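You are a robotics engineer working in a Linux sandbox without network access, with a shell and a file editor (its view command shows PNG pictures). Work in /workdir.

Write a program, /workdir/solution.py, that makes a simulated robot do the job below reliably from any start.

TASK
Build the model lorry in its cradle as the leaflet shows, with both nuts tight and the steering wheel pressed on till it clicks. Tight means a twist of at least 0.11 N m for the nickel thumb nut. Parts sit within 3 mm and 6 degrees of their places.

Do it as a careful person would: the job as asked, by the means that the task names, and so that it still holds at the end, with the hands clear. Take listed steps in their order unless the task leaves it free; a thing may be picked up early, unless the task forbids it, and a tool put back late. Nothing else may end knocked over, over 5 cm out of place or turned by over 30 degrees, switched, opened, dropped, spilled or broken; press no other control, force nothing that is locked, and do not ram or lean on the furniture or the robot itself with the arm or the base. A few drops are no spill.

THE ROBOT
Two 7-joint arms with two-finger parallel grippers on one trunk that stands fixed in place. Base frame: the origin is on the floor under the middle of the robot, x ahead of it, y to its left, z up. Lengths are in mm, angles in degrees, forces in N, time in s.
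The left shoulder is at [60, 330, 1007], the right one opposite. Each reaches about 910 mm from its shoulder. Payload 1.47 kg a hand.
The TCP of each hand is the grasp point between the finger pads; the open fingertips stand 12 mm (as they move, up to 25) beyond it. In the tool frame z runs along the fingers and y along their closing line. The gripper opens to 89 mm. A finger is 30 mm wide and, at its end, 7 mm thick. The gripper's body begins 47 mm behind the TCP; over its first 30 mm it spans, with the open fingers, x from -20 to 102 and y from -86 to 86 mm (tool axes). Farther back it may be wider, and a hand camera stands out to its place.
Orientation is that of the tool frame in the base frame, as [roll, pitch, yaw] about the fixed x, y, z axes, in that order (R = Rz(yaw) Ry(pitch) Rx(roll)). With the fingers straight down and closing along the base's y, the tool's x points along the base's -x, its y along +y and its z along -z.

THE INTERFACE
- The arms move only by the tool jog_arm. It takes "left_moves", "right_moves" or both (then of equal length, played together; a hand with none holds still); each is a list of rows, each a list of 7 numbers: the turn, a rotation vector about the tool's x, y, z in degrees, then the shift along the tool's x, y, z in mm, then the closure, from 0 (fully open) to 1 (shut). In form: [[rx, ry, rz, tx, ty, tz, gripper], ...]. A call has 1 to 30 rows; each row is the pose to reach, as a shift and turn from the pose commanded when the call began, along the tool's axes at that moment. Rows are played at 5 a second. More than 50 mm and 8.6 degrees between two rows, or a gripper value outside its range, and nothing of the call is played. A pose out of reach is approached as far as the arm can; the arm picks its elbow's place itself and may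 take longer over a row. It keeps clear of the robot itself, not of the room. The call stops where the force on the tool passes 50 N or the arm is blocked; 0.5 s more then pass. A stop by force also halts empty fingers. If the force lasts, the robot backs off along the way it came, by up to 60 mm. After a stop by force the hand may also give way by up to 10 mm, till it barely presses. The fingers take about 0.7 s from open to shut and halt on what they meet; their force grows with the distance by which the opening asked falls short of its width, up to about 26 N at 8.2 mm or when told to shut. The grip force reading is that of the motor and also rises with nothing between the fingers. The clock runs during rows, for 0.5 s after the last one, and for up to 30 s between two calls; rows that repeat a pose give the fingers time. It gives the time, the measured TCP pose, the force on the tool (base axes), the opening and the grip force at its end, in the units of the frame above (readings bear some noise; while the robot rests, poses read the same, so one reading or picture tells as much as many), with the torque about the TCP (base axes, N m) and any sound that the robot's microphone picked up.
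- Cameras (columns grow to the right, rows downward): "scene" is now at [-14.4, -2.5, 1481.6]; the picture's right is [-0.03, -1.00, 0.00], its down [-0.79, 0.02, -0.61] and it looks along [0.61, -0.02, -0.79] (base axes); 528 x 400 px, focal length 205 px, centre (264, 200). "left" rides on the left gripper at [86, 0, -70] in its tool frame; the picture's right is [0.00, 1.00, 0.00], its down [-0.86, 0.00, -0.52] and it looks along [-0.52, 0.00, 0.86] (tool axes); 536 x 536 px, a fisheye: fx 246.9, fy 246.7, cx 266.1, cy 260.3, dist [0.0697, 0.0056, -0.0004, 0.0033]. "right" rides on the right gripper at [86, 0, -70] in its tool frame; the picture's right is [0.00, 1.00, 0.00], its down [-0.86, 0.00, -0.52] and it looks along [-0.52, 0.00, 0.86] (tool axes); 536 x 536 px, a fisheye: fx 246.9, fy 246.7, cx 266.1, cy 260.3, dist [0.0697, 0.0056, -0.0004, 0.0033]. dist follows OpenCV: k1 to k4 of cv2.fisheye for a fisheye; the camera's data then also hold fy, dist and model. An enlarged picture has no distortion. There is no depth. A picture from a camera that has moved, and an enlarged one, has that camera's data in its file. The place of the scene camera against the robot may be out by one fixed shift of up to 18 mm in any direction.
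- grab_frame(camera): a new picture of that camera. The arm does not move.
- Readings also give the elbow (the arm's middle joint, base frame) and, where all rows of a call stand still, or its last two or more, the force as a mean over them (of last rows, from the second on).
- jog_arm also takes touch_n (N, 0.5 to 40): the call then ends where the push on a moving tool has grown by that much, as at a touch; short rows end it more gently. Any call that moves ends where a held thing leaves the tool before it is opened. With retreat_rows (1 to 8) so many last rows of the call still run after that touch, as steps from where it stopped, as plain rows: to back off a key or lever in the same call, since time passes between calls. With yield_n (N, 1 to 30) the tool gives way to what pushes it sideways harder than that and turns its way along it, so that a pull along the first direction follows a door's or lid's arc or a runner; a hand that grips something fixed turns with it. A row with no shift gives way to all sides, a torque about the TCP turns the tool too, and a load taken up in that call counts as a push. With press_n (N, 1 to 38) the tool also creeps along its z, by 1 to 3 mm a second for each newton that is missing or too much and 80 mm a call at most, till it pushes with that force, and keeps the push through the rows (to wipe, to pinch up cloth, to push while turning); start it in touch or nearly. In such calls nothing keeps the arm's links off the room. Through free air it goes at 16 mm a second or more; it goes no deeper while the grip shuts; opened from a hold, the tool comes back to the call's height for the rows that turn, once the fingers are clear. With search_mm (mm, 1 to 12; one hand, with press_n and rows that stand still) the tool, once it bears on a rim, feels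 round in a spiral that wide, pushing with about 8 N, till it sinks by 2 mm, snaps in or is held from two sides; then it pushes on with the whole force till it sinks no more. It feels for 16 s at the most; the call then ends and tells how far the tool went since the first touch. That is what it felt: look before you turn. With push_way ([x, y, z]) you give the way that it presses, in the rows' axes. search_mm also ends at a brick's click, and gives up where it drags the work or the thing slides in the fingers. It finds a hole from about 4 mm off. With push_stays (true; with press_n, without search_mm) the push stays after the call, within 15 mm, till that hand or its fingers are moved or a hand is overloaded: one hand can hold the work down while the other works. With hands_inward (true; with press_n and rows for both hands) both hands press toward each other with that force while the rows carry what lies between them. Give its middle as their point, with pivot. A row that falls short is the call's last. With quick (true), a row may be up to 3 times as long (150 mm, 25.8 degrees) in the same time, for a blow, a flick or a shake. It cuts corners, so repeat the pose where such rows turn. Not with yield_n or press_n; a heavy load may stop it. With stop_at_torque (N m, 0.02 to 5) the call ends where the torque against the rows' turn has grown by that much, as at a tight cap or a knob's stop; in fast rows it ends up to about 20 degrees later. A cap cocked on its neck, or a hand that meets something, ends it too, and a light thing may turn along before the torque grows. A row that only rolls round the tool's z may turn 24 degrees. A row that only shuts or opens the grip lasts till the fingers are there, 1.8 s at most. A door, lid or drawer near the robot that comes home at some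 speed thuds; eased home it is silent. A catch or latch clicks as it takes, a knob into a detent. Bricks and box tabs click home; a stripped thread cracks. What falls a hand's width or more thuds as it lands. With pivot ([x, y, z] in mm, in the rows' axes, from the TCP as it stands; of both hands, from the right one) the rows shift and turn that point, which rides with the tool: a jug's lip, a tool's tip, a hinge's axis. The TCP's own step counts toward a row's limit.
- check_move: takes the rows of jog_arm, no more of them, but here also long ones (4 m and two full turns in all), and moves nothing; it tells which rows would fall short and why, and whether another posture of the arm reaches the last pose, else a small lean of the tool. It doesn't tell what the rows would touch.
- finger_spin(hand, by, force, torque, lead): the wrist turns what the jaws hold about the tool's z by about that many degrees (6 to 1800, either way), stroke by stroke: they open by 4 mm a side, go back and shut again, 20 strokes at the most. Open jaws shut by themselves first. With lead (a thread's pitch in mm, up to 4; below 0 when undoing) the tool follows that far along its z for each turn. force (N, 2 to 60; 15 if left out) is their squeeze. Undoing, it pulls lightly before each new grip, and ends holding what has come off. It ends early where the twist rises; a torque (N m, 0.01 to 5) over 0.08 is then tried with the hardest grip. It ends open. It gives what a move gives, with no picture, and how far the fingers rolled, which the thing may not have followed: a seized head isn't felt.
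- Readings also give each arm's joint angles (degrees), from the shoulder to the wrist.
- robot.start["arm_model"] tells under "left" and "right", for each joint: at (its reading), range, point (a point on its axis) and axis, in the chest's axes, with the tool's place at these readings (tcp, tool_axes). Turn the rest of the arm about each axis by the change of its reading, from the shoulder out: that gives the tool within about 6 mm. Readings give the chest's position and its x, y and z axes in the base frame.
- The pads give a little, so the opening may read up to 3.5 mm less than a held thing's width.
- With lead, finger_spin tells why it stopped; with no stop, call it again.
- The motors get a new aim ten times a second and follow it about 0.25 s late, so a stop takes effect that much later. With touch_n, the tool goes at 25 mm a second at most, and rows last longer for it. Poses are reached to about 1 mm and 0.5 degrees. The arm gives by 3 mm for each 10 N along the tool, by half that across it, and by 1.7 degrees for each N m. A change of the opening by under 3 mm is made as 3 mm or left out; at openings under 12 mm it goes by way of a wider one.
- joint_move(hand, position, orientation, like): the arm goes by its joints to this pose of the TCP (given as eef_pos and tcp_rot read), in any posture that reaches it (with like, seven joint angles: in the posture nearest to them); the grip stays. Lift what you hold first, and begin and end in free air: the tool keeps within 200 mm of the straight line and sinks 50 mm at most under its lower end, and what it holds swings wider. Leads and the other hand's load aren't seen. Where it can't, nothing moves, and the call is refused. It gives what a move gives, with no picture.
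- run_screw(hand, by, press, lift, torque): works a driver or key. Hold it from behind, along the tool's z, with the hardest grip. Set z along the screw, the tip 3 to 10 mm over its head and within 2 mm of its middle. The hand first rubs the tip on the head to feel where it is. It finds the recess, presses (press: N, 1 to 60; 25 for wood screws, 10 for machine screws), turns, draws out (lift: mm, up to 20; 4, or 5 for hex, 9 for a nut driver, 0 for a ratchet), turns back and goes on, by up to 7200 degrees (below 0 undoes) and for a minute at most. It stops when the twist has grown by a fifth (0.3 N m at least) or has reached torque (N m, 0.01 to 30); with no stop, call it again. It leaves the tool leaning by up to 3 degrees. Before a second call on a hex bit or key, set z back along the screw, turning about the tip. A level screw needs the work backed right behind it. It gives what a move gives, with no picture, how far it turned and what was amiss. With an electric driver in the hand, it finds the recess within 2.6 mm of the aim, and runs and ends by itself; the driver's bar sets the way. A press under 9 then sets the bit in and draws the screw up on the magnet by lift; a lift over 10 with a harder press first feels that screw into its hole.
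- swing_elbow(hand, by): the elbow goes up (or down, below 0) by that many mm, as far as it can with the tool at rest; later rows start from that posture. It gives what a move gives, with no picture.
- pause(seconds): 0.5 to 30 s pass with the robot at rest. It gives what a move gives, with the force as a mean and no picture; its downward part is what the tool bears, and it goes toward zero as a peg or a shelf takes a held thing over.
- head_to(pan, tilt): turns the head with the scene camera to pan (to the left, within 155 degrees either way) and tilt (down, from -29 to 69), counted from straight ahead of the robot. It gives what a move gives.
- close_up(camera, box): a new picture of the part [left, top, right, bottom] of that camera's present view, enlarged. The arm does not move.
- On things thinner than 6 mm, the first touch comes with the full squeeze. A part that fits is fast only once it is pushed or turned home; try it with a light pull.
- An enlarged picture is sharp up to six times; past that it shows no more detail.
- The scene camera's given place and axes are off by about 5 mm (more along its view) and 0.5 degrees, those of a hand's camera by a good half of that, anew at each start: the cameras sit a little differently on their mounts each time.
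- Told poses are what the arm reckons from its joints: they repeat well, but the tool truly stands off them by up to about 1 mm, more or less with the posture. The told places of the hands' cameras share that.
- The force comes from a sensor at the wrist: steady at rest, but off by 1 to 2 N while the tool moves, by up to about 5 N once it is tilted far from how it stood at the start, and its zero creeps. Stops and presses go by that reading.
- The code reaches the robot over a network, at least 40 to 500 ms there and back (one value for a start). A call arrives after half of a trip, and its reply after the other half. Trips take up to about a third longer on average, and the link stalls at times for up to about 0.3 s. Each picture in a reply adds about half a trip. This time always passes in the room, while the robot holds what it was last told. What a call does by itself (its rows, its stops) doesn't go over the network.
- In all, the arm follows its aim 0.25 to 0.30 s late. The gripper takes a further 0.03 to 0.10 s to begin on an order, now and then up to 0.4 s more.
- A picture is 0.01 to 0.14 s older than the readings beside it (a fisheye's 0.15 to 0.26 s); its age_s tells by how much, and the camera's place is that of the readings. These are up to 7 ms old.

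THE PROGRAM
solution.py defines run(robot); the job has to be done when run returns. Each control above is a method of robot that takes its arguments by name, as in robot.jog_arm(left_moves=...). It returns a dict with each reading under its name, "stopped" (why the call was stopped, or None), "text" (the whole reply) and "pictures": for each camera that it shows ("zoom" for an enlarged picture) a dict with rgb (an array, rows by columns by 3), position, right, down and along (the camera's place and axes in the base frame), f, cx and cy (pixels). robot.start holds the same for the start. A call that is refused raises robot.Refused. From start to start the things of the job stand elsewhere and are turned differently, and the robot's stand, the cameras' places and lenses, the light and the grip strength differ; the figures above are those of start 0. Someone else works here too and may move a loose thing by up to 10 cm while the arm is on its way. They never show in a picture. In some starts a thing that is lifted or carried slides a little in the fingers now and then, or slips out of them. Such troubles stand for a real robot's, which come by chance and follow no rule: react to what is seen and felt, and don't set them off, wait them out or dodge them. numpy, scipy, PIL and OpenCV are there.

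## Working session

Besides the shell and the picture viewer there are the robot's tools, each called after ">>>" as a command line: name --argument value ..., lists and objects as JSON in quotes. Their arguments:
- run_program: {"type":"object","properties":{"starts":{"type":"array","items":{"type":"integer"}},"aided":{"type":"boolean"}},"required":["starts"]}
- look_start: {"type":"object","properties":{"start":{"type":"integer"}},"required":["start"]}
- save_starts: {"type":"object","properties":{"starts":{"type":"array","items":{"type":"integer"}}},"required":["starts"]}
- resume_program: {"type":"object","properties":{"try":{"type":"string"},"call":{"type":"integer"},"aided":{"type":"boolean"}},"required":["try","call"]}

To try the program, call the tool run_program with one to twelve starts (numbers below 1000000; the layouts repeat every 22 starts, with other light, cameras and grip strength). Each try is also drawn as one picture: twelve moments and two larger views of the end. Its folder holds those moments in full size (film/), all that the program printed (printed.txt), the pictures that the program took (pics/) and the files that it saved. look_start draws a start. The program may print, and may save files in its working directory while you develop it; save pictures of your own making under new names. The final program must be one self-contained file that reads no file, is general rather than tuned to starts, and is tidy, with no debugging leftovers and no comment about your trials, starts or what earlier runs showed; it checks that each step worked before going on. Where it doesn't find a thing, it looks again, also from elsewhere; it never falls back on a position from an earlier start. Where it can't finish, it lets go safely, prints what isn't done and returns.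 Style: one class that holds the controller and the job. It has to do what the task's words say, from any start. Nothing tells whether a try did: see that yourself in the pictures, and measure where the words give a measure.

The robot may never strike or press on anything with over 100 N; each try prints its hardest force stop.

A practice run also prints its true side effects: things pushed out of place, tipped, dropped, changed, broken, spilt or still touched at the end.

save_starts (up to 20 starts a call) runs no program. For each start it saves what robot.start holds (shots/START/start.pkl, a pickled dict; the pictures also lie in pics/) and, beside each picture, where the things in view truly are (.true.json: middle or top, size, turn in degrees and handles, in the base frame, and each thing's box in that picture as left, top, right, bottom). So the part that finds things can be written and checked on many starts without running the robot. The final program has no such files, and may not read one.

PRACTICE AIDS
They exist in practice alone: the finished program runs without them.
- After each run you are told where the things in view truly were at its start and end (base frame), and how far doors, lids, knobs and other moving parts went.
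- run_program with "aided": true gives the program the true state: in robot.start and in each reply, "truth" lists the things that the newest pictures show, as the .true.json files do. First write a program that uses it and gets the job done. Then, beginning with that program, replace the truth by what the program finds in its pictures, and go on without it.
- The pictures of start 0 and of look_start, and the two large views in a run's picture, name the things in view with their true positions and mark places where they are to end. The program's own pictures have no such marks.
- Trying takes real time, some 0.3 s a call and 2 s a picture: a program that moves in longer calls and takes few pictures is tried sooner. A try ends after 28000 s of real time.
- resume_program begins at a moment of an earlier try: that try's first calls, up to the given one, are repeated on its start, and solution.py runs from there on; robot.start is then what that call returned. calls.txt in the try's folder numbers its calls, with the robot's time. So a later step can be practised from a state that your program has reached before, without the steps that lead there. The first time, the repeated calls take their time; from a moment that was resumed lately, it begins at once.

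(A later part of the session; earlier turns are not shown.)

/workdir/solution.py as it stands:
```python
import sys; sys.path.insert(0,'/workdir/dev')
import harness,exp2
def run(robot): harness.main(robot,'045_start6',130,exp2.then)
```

```bash
cd /workdir && ls && wc -l src/*.py && cat dev/wrap.sh && cat dev/build.py && ls dev && ls runs 2>/dev/null | tail -5
```

```text
dev
m1.png
m2.png
pics
runs
shots
solution.py
src
src_v1
start0
   347 src/1_geo.py
   177 src/2_parts.py
   349 src/3_see.py
   172 src/4_plan.py
   228 src/5_class.py
   200 src/6_survey.py
   543 src/7_job.py
  2016 total
#!/bin/bash
# usage: [DROP=p] wrap.sh [RUN CALL]
if [ -n "$1" ]; then A=",'$1',$2"; fi
printf "import sys; sys.path.insert(0,'/workdir/dev')\nimport harness\ndef run(robot): harness.main(robot$A,drop=${DROP:-0})\n" > /workdir/solution.py
import glob,re,sys,ast
src=''.join(open(f).read() for f in sorted(glob.glob('/workdir/src/*.py')))
src=''.join(l for l in src.splitlines(True) if not re.match(r'\s*(LOG|SHOW|KEEP|CHECK)\(',l))
head='''"""Builds the model lorry in its cradle, in the order of the leaflet.

The hands' cameras survey the table, and solid models of the kit's parts are fitted to the edges in their pictures.
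Each part is taken with a hold planned for both ends of its way, looked at in the fingers, brought over its seat by
sight, lowered by touch and looked at again once it is let go. The nuts are run down and tested with a twist, and the
steering wheel is pressed till it clicks. Lengths are in mm, angles in degrees, poses are 4x4 matrices.
"""
'''
src=head+src; ast.parse(src)
open(sys.argv[1] if len(sys.argv)>1 else '/workdir/solution.py','w').write(src); print(len(src.splitlines()),'lines')
__pycache__
bias.py
build.py
cal0.py
close.pkl
col0.py
col1.py
cradles.pkl
cradles2.pkl
dbg.py
det0.py
dims.py
dims2.py
e1.py
e2.py
e3.py
e4.py
ed.py
ev.py
exp1.py
exp2.py
find0.py
geo.py
harness.py
joints.py
lg.py
lib0.py
lib1.py
loc1.py
locall.py
mdl.py
meas.py
obs0.py
off.py
ortho0.py
plan0.py
show.py
stat0.py
sum.py
survey12.pkl
survey15.pkl
survey17.pkl
survey2.pkl
survey20.pkl
survey5.pkl
survey6.pkl
survey7.pkl
survey9.pkl
t1.py
t2.py
then.sh
world12.pkl
world15.pkl
world17.pkl
world2.pkl
world20.pkl
world5.pkl
world6.pkl
world7.pkl
wrap.sh
045_start1
045_start10
045_start4
045_start6
046_start6
```

```bash
cd /workdir && cat src/7_job.py
```

```text
    # ------------------------------------------------------------ planning

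    def plan(self, thing, goals, start=None):
        """The best hand and hold to bring a thing from where it is (or from start) to one of the goals, or None."""
        kind, start = thing.kind, thing.pose if start is None else start
        if kind.holds is None:
            kind.holds = [holds for frame, width in kind.pinches for holds in holds_of(kind, frame, width)]
        around, own = np.vstack([self.cloud(thing), self.others]), thinned(kind.shape.cloud, kind.middle)
        ends = (start @ kind.alike, combined(np.array(goals), kind.alike))
        clouds = [thinned(around[around[:, 2] > moved(T, own)[:, 2].min() - 25], moved(T, kind.middle))
                  for T in (start, np.mean(goals, axis=0))]
        tilts = [[tilt_of(-poses[:, :3, :3] @ holds.turn[:3, 2]) for poses in ends] for holds in kind.holds]
        bounds = [holds.costs.min() + (source.min() + target.min()) / 12 for holds, (source, target) in zip(kind.holds, tilts)]
        best = None
        for number, hand in itertools.product(np.argsort(bounds), HANDS):
            limit = 30 if best is None else best.cost - 0.05
            usable = [np.flatnonzero(tilt < min(MOST_TILT, tilt.min() + 35)) for tilt in tilts[number]]
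            if bounds[number] >= limit or not all(map(len, usable)):
                continue
            found = self.best_hold(hand, kind.holds[number], [poses[i] for poses, i in zip(ends, usable)], [*clouds, own], limit)
            if found is not None:
                best, (goal, turn) = found, divmod(usable[1][found.target], len(kind.alike))
                vars(best).update(thing=thing, goals=goals, goal=goal, turn=kind.alike[turn])
        LOG('plan', kind.name, best and (best.hand, 'c%.1f w%d' % (best.cost, best.width), 'tip', moved(best.grip, (0, 0, tip_of(best.width))), angles_of(best.source @ best.grip), angles_of(goals[best.goal] @ best.turn @ best.grip), 'goal %d room %.1f' % (best.goal, best.room)))
        return best

    def best_hold(self, hand, holds, ends, clouds, limit):
        """Of holds that point one way, the best under a limit of cost for one of the poses at each end, or None."""
        width, grips = holds.width, np.repeat([holds.turn], len(holds.places), axis=0)
        grips[:, :3, 3] = holds.places
        if any(stretch_of(self.shoulder[hand], poses @ grips[0]).min() > 720 for poses in ends):
            return None
        boxes, sides = hand_boxes(width, opening_for(width)), []
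        for poses, cloud in zip(ends, clouds):
            tools = poses @ grips[:, None]
            room = np.minimum(3 * (lowest_of(tools, boxes) - self.level) - 1.5, 20)
            sides.append((tools, strain_of(self.shoulder[hand], tools), room, boxes, cloud))
        tools, strains = sides[0][:2]
        strains += abs(wrap(heading(tools[..., :3, 0]) - heading(self.tool(hand)[:3, 0]))) / 300
        for failed in self.failed_holds:
            strains += 2.0 * (np.linalg.norm((tools - failed) @ (20, 0, 20, 1), axis=-1) < 12)
        sides.append((grips[:, None], 0, np.full((len(grips), 1), 3.5), hand_boxes(*[opening_for(width)] * 2), clouds[2]))
        found = cheapest(holds.costs + 0.5 * (hand != self.busy_hand), sides, limit)
        if found is None:
            return None
        cost, hold, (source, target, _) = found
        return SimpleNamespace(cost=cost, hand=hand, width=width, grip=grips[hold], source=ends[0][source], target=target,
                               room=clearance(tools[hold, source], boxes, clouds[0]))

    def free_spots(self, thing, near):
        """Places of the table with room for the thing, the handiest first."""
        room = cKDTree(np.vstack([self.cloud(thing), self.others])[:, :2]).query(self.free_top[:, :2])[0] - thing.kind.size / 2
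        reach = np.linalg.norm(self.free_top[:, :2] - self.shoulder[self.nearest_hand(near)][:2], axis=1)
        costs = np.linalg.norm(self.free_top - near, axis=1) + abs(reach - 500) - 4 * np.minimum(room, 65)
        spots = []
        for spot in self.free_top[np.argsort(costs)][room[np.argsort(costs)] > min(15, room.max() - 15)]:
            if len(spots) < 6 and all(np.linalg.norm(spot - other) > 70 for other in spots):
                spots.append(spot)
        return spots

    def plan_stopover(self, thing, goals):
        """A plan to put the thing on a free spot, or None.

        It is to stand there so that another hold takes it to one of the goals, or else to be more upright than it is.
        """
        kind, spots = thing.kind, self.free_spots(thing, (thing.pose[:3, 3] + goals[0][:3, 3]) / 2)
        for spot in spots:
            stands = [flat(*spot, yaw) for yaw in np.arange(0, 1 if kind.spin is UP else kind.period, 45)]
            if self.plan(thing, stands) is not None:
                onward = [self.plan(thing, goals, T) for T in stands]
                least = min((plan.cost for plan in onward if plan), default=0)
                stands = [T for T, plan in zip(stands, onward) if plan and plan.cost < least + 2]
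                plan = self.plan(thing, stands) if stands else None
                if plan is not None:
                    return plan
        for tilt, spot in itertools.product(np.arange(20, tilt_of(thing.pose[:3, 2]) - 24, 14), spots[:2]):
            ways = np.concatenate([turns(axis, (tilt, -tilt)) for axis in (AHEAD, LEFT)])[:1 if kind.spin is UP else 4]
            stands = [flat(*spot - moved(T, kind.middle) * (1, 1, 0) - moved(T, kind.shape.corners)[:, 2].min() * UP) @ T
                      for T in combined(turns(UP, range(0, 360, 45)), ways)]
            plan = self.plan(thing, stands)
            if plan is not None:
                return plan
        return None

    # ------------------------------------------------------------ looking closely

    def screens(self, near, *without):
        """The things round a pose that may hide what is being fitted."""
        return [(thing.kind.shape, thing.pose) for thing in self.things
                if not any(thing is other for other in (self.held, *without)) and gap_between(thing.pose, near)[0] < 180]

    def portrait(self, hand, thing):
        return self.picture(hand, moved(thing.pose, thing.kind.middle), min(thing.kind.size + 35, 190))

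    def refit(self, thing, view, reach=6):
        """Correct the place and heading of a loose thing; gives the fit's score."""
        kind, screens = thing.kind, self.screens(thing.pose, thing)
        view = weighed(view, kind, [other for other in self.things if other is not thing])
        upright = tilt_of(thing.pose[:3, 2]) < 1
        turn, fits = 0 if upright and kind.spin is UP else 6, []
        guesses = [search(kind.shape, thing.pose @ flat(yaw=way), [view], (reach, reach, 0, 0, 0, turn), screens, 0.8)[0]
                   for way in (HALF_TURN if upright and kind.period == 360 else (0,))]
        for T in (thing.pose, *guesses):
            T, _ = refine(kind.shape, T, [view], (2, 2, 0.3, 0, 0, turn / 2), screens, 0.35)
            fits.append(refine(kind.shape, T, [view], (1, 1, 0.3, 0, 0, turn / 4), screens, 0.15))
        T, score = max(fits, key=lambda fit: fit[1])
        SHOW('refit ' + kind.name, view, [(kind.shape, T)], [f[1] for f in fits], T[:3, 3] - thing.pose[:3, 3], wrap(yaw_of(T) - yaw_of(thing.pose)))
        if score > SEEN:
            thing.pose = T
        return score

    def look_in_hand(self, hand, view=None, doubt=False):
        """Correct where the held thing sits in the fingers, in case it has slid; tells whether it is seen there."""
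        thing = self.held
        thing.pose = self.tool(hand) @ inverse(thing.grip)
        if view is None or thing.kind.size < 35:
            view = self.portrait(hand, thing)
        close, shape, before = seen_from(view, view.tool), thing.kind.shape, inverse(thing.grip)

        def fit(reaches, play):
            T = before
            for reach in reaches:
                T, _ = search(shape, T, [close], reach, pitch=0.2 + reach[0] / 12)
            for grain in (0.2, 0.12):
                T, score = refine(shape, T, [close], (max(play, 0.5), 0.3, play, 0.05, play, 0.05), grain=grain)
            return T, score

        T, score = fit([], 0.25)
        other, other_score = fit([(9, 0, 9, 0, 14, 0), (3, 0, 3, 0, 6, 0)], 2)
        slid = other_score > score + (0.07 if doubt else 0.1) and apparent_gap(shape, before, other, close) > 0.9
        LOG('   apparent', round(apparent_gap(shape, before, other, close), 2), 'SLID' * int(slid))
        SHOW('hand ' + thing.kind.name, close, [(shape, other if slid else T)], [score, other_score], ((other if slid else T) - before)[:3, 3], turn_of((other if slid else T) @ thing.grip))
        if slid:
            T, score = other, other_score
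        if score > 0.25:
            thing.grip, thing.pose = inverse(T), view.tool @ T
        return score > 0.25

    def guides_of(self, step):
        return [thing for kind in step.guides for thing in self.of_kind(kind) if thing.done or kind in (CRADLE, HOLDER)]

    def seat_pose(self, step, seat):
        return self.guides_of(step)[0].pose @ seat

    def look_at_lorry(self, step, views):
        """Correct the pose of the step's guides and of all that is built on them."""
        guides = self.guides_of(step)
        frame = guides[0].pose
        shape = merged([(thing.kind.shape, inverse(frame) @ thing.pose) for thing in guides])
        screens = self.screens(frame, *guides)
        T, _ = search(shape, frame, views, (3, 3, 1, 0, 0, 2), screens)
        T, _ = refine(shape, T, views, (1.5, 1.5, 1, 0, 0, 1), screens, 0.2)
        T, score = refine(shape, T, views, (1, 1, 0.5, 0.1, 0.1, 0.5), screens, 0.12)
        SHOW('lorry', views[-1], [(shape, T)], score, (T - frame)[:3, 3], turn_of(T @ inverse(frame)), screens=screens)
        if score > 0.25:
            shift = flat(*T[:3, 3], yaw_of(T)) @ inverse(frame)
            for thing in self.things:
                if thing is guides[0] or (thing.seat is not None and RANK[thing.kind.name] > RANK[guides[0].kind.name]):
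                    thing.pose = shift @ thing.pose

    def fit_on_seat(self, thing, goal, views):
        """Fit a thing at or a little over a goal; gives its pose and the score."""
        shape, screens, fits = thing.kind.shape, self.screens(goal, thing), []
        for guess in (goal, thing.pose, flat(z=3) @ goal, flat(z=6) @ goal):
            T, _ = refine(shape, guess, views, (1.5, 1.5, 1.5, 1.5, 1.5, 1.5), screens, 0.3)
            fits.append(refine(shape, T, views, (1, 1, 1, 1, 1, 1), screens, 0.15))
        T, score = max(fits[0], *((T, score - 0.03) for T, score in fits[1:]), key=lambda fit: fit[1])
        SHOW('placed ' + thing.kind.name, views[-1], [(shape, T)], [f[1] for f in fits], screens=screens)
        return T, score

    def seen_on_seat(self, step, thing, seat, hand, height=0.0):
        """Look, in doubt from three places, whether a thing is on its seat or that high over it; None if it is not seen."""
        start, wide, close = self.tool(hand), [], []
        for side in (0, 55, -55):
            if side:
                self.travel(hand, self.raised_clear(hand, start @ flat(-20, side)))
            wide.append(self.picture(hand, moved(thing.pose, thing.kind.middle), 150))
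            close.append(self.portrait(hand, thing) if thing.kind.size < 35 else wide[-1])
            self.look_at_lorry(step, wide)
            goal = flat(z=height) @ self.seat_pose(step, seat)
            T, score = self.fit_on_seat(thing, goal, close)
            if score > SEEN and sits(thing.kind, T, goal):
                thing.pose = T
                return True
        if score < SEEN:
            return None
        thing.pose = T
        return False

    def settle(self, step, thing, seat):
        """Note that a thing is on its seat, and done unless it has to be screwed down."""
        thing.pose = flat(*thing.pose[:2, 3], self.seat_pose(step, seat)[2, 3], yaw_of(thing.pose))
        thing.seat, thing.done = seat, thing.kind is not NUT

    # ------------------------------------------------------------ picking and placing

    def approach(self, plan):
        """Look at the plan's thing from close by; gives the plan for the thing as it is seen there."""
        thing = plan.thing
        for _ in range(3):
            hand, aim = plan.hand, plan.source @ plan.grip
            post, opening = flat(*45 * way_out(aim)) @ aim, min(max(plan.width + 24, 50), FULL_OPENING)
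            if plan.width < 3:
                aside = np.sign(aim[:3, 1] @ (self.shoulder[hand] - aim[:3, 3]))
                post, opening = flat(z=25) @ aim @ flat(-20, 60 * aside), opening_for(plan.width)
            self.travel(hand, self.raised_clear(hand, post, opening), opening)
            if self.refit(thing, self.portrait(hand, thing)) < SEEN:
                with_holder = self.in_holder(thing) and thing.untouched
                self.forget(thing, *filter(self.in_holder, self.things * with_holder), *self.of_kind(HOLDER) * with_holder)
                raise Setback("the %s is not where it was" % thing.kind.name)
            plan = self.plan(thing, plan.goals)
            if plan is None:
                raise Setback("no hold suits the " + thing.kind.name)
            if plan.hand == hand and np.less(gap_between(aim, plan.source @ plan.grip), (25, 25)).all():
                break
        return plan

    def pick(self, plan):
        """Take the plan's thing; gives the plan as it was carried out."""
        if plan.hand == self.busy_hand and abs(self.winding(plan.hand)) > 100:
            self.unwind(plan.hand)
        plan = self.approach(plan)
        thing, hand, aim = plan.thing, plan.hand, plan.source @ plan.grip
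        lowest, way = lowest_of(aim, hand_boxes(plan.width, plan.width)), way_out(aim)
        lift = min(moved(thing.pose, thing.kind.shape.corners)[:, 2].max() + 8 - lowest, 45)
        opening = min(opening_for(plan.width) + np.clip(plan.room - 3, 0, 6), FULL_OPENING)
        self.travel(hand, flat(*lift * way) @ aim, opening)
        thing.untouched = False
        arrived = self.follow(hand, [flat(*6 * way) @ aim], touch_n=3)
        if arrived and moved(thing.pose, thing.kind.shape.corners)[:, 2].max() < self.level + 4:
            self.follow(hand, [flat(z=-5) @ aim], step=1, touch_n=1.5)
        elif arrived:
            self.follow(hand, [aim], step=3, touch_n=3)
        arrived = gap_between(aim, self.tool(hand))[0] < 3
        if arrived:
            self.set_jaws(hand, 0)
        if not arrived or not max(plan.width - 4, 0.7) < self.width(hand) < plan.width + 2.5:
            self.set_jaws(hand, opening)
            self.follow(hand, [flat(*lift * way) @ aim])
            self.failed_holds.append(aim)
            self.forget(thing)
            raise Setback("the fingers %s the %s" % ("missed" if arrived else "met something beside", thing.kind.name))
        shift = (inverse(self.tool(hand)) @ plan.source - inverse(plan.grip))[:3, 3]
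        LOG('grasp', shift, turn_of(inverse(self.tool(hand)) @ plan.source @ plan.grip), self.width(hand))
        thing.grip, self.held = plan.grip @ flat(-shift[0], 0, -shift[2]), thing
        return plan

    def load(self, hand):
        """The upward force and the tilting torque on a hand at rest."""
        return np.r_[self.readings[hand + "_force"][2], self.readings[hand + "_ft_torque"][:2]]

    def descend(self, hand, height, unloaded):
        """Go straight down to a height, easing past light catches; gives the way that is left and the push there."""
        push = 0
        for turn in range(24):
            tool = self.tool(hand)
            if tool[2, 3] < height + 0.6:
                break
            if turn % 4 == 0:
                self.follow(hand, [flat(z=height - tool[2, 3]) @ tool], step=1, touch_n=2)
                continue
            self.play(hand, [flat(z=-1) @ tool] * 3)
            push, *torque = self.load(hand) - unloaded
            LOG('step', round(self.tool(hand)[2, 3] - height, 1), round(push, 1), np.round(torque, 2))
            if push > 3 or np.linalg.norm(torque) > 0.13:
                break
        return self.tool(hand)[2, 3] - height, push

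    def lower(self, hand, goal):
        """Feel the way down to a pose, trying a step to each side where it catches; gives the way that is left."""
        unloaded, offset = self.load(hand), (goal - self.tool(hand))[:2, 3]
        sides = sorted(itertools.product(range(-2, 3), repeat=2), key=lambda side: np.linalg.norm(side - offset))
        here, tried, least = (0, 0), [], np.inf
        for _ in range(16):
            left, push = self.descend(hand, goal[2, 3], unloaded)
            if left < least - 0.7:
                least, tried = left, []
            tried.append(here)
            untried = [side for side in sides[:4 if least < 2 else 7] if side not in tried]
            if left < 0.9 or not untried:
                break
            self.play(hand, [flat(*np.subtract(untried[0], here), 1 + max(push, 0) / 2.5) @ self.tool(hand)] * 2)
            here = untried[0]
            LOG('side', here, round(left, 1))
        return left

    def release(self, hand, clear):
        """Open the jaws a little and draw the hand up."""
        thing, self.held = self.held, None
        thing.pose = self.tool(hand) @ inverse(thing.grip)
        self.set_jaws(hand, min(opening_for(self.width(hand)), FULL_OPENING))
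        self.follow(hand, [flat(*clear * way_out(self.tool(hand))) @ self.tool(hand)])

    def set_down(self, hand, place):
        """Put the held thing on the table, by touch. Unless it stands upright then, it has to be found anew."""
        thing = self.held
        self.travel(hand, flat(z=18) @ place @ thing.grip)
        self.descend(hand, (place @ thing.grip)[2, 3] - 12, self.load(hand))
        self.release(hand, 35)
        if tilt_of(thing.pose[:3, 2]) < 3 and abs(thing.pose[2, 3] - self.level) < 3 and thing.kind not in BOARDS:
            thing.pose = flat(*thing.pose[:2, 3], self.level, yaw_of(thing.pose))
        else:
            self.forget(thing)

    def put_aside(self, hand):
        """Put the held thing down on a free spot, tilted as it is."""
        thing, tool = self.held, self.tool(hand)
        tools = []
        for spot in self.free_spots(thing, tool[:3, 3]):
            turned_ = flat(yaw=self.bearing(hand, spot) - self.bearing(hand, tool[:3, 3])) @ tool
            place = turned_ @ inverse(thing.grip)
            lowest = min(moved(place, thing.kind.shape.corners)[:, 2].min(), lowest_of(turned_, self.bulk(hand, 0)[:-1]))
            tools.append(flat(*spot - np.r_[moved(place, thing.kind.middle)[:2], lowest]) @ turned_)
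        tool = min(tools, key=lambda tool: strain_of(self.shoulder[hand], tool) > 9)
        self.set_down(hand, self.within_reach(hand, tool) @ inverse(thing.grip))

    def insert(self, step, plan, seat, doubt):
        """Bring the held thing over its seat by sight and lower it there; gives the way that is left."""
        hand, thing = plan.hand, self.held

        def aim(height):
            return flat(z=height) @ self.seat_pose(step, seat) @ plan.turn @ thing.grip

        def look():
            views.append(self.picture(hand, moved(flat(z=step.entry / 2) @ self.seat_pose(step, seat), thing.kind.middle), 160))
            if not self.look_in_hand(hand, views[-1], doubt=doubt):
                raise Setback("the %s is not seen in the fingers" % thing.kind.name)
            views[-1].screens.append((thing.kind.shape, thing.pose))
            self.look_at_lorry(step, views)
            LOG('error', (aim(0) - views[-1].tool)[:2, 3], turn_of(aim(0) @ inverse(views[-1].tool)))

        views = []
        back = -45 * flat(yaw=yaw_of(aim(0)))[:3, 0]
        self.travel(hand, self.raised_clear(hand, flat(*back) @ aim(step.entry + 5)))
        look()
        self.travel(hand, aim(step.entry + 5))
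        for _ in range(3):
            look()
            self.follow(hand, [aim(step.entry + 3)])
            if np.less(gap_between(aim(step.entry + 4), views[-1].tool), (3.5, 2)).all():
                break
        if abs(aim(0) - self.tool(hand))[:2, 3].max() > 0.6:
            self.follow(hand, [aim(step.entry + 3)])
        LOG('hover', (aim(0) - self.tool(hand))[:2, 3], turn_of(aim(0) @ inverse(self.tool(hand))))
        CHECK(locals())
        left = self.lower(hand, aim(step.rest + 0.3))
        LOG('down', round(left, 1), (self.tool(hand) - aim(0))[:3, 3])
        return left

    def fit_in(self, step, plan, seat):
        """Get the held thing onto its seat, or at least well into what guides it there."""
        for attempt in range(3):
            left = self.insert(step, plan, seat, attempt > 0)
            if left < 2 or (attempt == 2 and left < min(step.entry - 4, 7)):
                return
            self.follow(plan.hand, [flat(z=step.entry + 5) @ self.tool(plan.hand)])
        raise Setback("the %s does not go onto its seat" % plan.thing.kind.name)

    def place(self, step, plan, seat):
        hand, thing = plan.hand, self.held
        self.fit_in(step, plan, seat)
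        clicked = thing.kind is STEERING_WHEEL and self.press_on(hand)
        self.release(hand, step.entry + 15)
        if not clicked:
            seen = self.seen_on_seat(step, thing, seat, hand, step.rest)
            if seen is None:
                self.forget(thing)
            if not seen or thing.kind is STEERING_WHEEL:
                raise Setback("the %s is not home" % thing.kind.name)
        self.settle(step, thing, seat)

    def stand_in_holder(self, board):
        """Stand a board in a free slot of the holder, upright or else on its end; tells whether there was a way to."""
        if not self.of_kind(HOLDER):
            self.look_for(HOLDER)
        holder, length = self.of_kind(HOLDER)[0], board.kind.shape.corners[:, 0].max()
        others = np.vstack([moved(thing.pose, thing.kind.shape.cloud) for thing in self.things if thing is not board and thing is not holder])
        slots = [flat(0, y, 4) for _, y in BOARDS_IN_HOLDER
                 if np.linalg.norm(others - moved(holder.pose, (0, y, 12)), axis=1).min() > 12]
        ways = [np.eye(4), pose((-14, 0, length), 90 * LEFT)]
        standing = abs(board.pose[2, 1]) < 0.2 and self.in_holder(board)
        for way in ways[:2 - standing]:
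            step = make_step(board.kind, (HOLDER,), [slot @ way for slot in slots], 8)
            plan = self.plan(board, [self.seat_pose(step, seat) for seat in step.seats])
            if plan is not None:
                plan = self.pick(plan)
                self.fit_in(step, plan, step.seats[plan.goal])
                self.release(plan.hand, 40)
                self.forget(board)
                return True
        return False

    # ------------------------------------------------------------ fastening

    def press_on(self, hand):
        """Press the held steering wheel down; tells whether it clicked."""
        down = (-UP @ self.tool(hand)[:3, :3]).tolist()
        for force in (20, 27, 34):
            self.play(hand, [self.tool(hand)] * 10, press_n=force, push_way=down)
            LOG('press', force, self.readings.get("heard"))
            if "snap" in self.readings.get("heard", ""):
                return True
        return False

    def roll(self, hand, angle, opening, step=22.0, sink=0, **options):
        """Set the jaws, then turn the hand about its own axis; tells whether it went all the way."""
        self.opening[hand] = opening
        rows = [[0, 0, float(turn), 0, 0, sink * (turn != 0), 1 - opening / FULL_OPENING]
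                for turn in np.linspace(0, angle, int(abs(angle) / step) + 2).tolist()]
        return not self.call("jog_arm", **{hand + "_moves": rows}, **options)["stopped"]

    def screw_down(self, step, nut):
        """Run a nut that stands on its stud down stroke by stroke, and turn it on till it resists a test twist."""
        hand = min(HANDS, key=lambda hand: stretch_of(self.shoulder[hand], tool_pose(nut.pose[:3, 3], 0)))

        def aim(height, yaw):
            return tool_pose(self.seat_pose(step, nut.seat)[:3, 3] + (tip_of(20) + height) * UP, yaw)

        def stroke(angle, height, **options):
            self.roll(hand, -140 - SENSE[hand] * self.readings[hand + "_joint angles"][6], 25)
            self.follow(hand, [aim(floor + height, yaw_of(self.tool(hand)))])
            return self.roll(hand, angle, 0, **options)

        yaw = self.bearing(hand, nut.pose[:3, 3]) + 130
        self.travel(hand, aim(27, yaw), 26)
        self.look_at_lorry(step, [self.picture(hand, nut.pose[:3, 3], 150)])
        self.follow(hand, [aim(22, yaw)])
        if not self.follow(hand, [aim(3, yaw)], step=3, touch_n=3):
            raise Setback("the fingers met something beside a nut")
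        self.follow(hand, [aim(-2, yaw)], step=1, touch_n=2)
        floor, tight = (self.tool(hand) - aim(0, yaw))[2, 3], False
        LOG('floor', floor)
        self.follow(hand, [aim(floor + 2, yaw)])
        for _ in range(14):
            if not stroke(280, 2, sink=1, stop_at_torque=0.06):
                stroke(60, 1, step=3, stop_at_torque=FIRM_TWIST)
                tight = not stroke(45, 1, step=3, stop_at_torque=TEST_TWIST)
            if tight or self.width(hand) < 15:
                break
        self.set_jaws(hand, 25)
        self.follow(hand, [flat(z=25) @ self.tool(hand)])
        seen = self.seen_on_seat(step, nut, nut.seat, hand, 0 if tight else step.rest - 3)
        if tight and seen is not False:
            self.settle(step, nut, nut.seat)
            nut.done = True
        elif not tight and not seen:
            nut.seat = None
            if seen is None:
                self.forget(nut)
            raise Setback("a nut does not take the thread")

    # ------------------------------------------------------------ the job

    def advance(self, step):
        """Do the next thing that a step of the leaflet needs."""
        kind = step.kind
        for thing in self.of_kind(kind):
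            if thing.seat is not None and not thing.done:
                return self.screw_down(step, thing)
        loose = [thing for thing in self.of_kind(kind) if thing.seat is None]
        seats = [seat for seat in step.seats if not any(seat is thing.seat for thing in self.things)]
        goals = [self.seat_pose(step, seat) for seat in seats]
        if kind in BOARDS and not loose and self.missing(HOLDER) and self.searches % 3 < 2:
            return self.look_for(HOLDER)
        if self.missing(kind) and (self.last_seen is not None or not loose):
            thing = self.look_for(kind)
            for seat, goal in zip(seats, goals):
                if kind is not STEERING_WHEEL and sits(kind, thing.pose, flat(z=step.rest) @ goal):
                    self.settle(step, thing, seat)
            return None
        strays = [thing for thing in loose if not thing.untouched] or loose
        plans = list(filter(None, (self.plan(thing, goals) for thing in strays)))
        if plans:
            plan = self.pick(min(plans, key=lambda plan: plan.cost))
            return self.place(step, plan, seats[plan.goal])
        if kind in BOARDS and self.stand_in_holder(strays[0]):
            return None
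        plan = self.plan_stopover(strays[0], goals)
        if plan is None:
            self.forget(strays[0])
            raise Setback("no hold suits the " + kind.name)
        plan = self.pick(plan)
        return self.set_down(plan.hand, plan.goals[plan.goal] @ plan.turn)

    def recover(self):
        """After a setback: put down what is still held, and get the hand up."""
        hand = self.busy_hand
        for _ in range(3 * (hand is not None)):
            try:
                self.follow(hand, [self.within_reach(hand, flat(z=30) @ self.tool(hand))])
                if self.held is not None:
                    self.put_aside(hand)
                return
            except Setback as setback:
                print("Setback: %s." % setback)
                LOG('SETBACK', setback)

    def undone(self, step):
        return len(step.seats) - sum(thing.done for thing in self.of_kind(step.kind))

    def persist(self, action, finished, tries):
        """Repeat an action till it is finished, recovering from setbacks."""
        for _ in range(tries):
            if finished():
                return
            CHECK()
            try:
                action()
            except Setback as setback:
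                print("Setback: %s." % setback)
                LOG('SETBACK', setback)
                self.recover()
        if not finished():
            raise Setback("too many setbacks")

    def build(self):
        self.persist(self.survey, lambda: len(self.free_top), 3)
        for step in LEAFLET:
            self.persist(lambda: self.advance(step), lambda: not self.undone(step), 8 * len(step.seats) + 12)

    def withdraw(self):
        """Let go of what is held, and take the hands away."""
        try:
            self.recover()
            if self.busy_hand is not None:
                self.park(self.busy_hand)
        except Setback as setback:
            print("The hands could not be cleared: %s." % setback)

    def run(self):
        try:
            self.build()
        except Setback as setback:
            print("Giving up: %s." % setback)
        self.withdraw()
        left = ["%d x %s" % (self.undone(step), step.kind.name) for step in LEAFLET if self.undone(step)]
        print("Not done: %s." % ", ".join(left) if left else "The lorry is built.")
        LOG('FINISHED', left)


def run(robot):
    LorryBuilder(robot).run()
```

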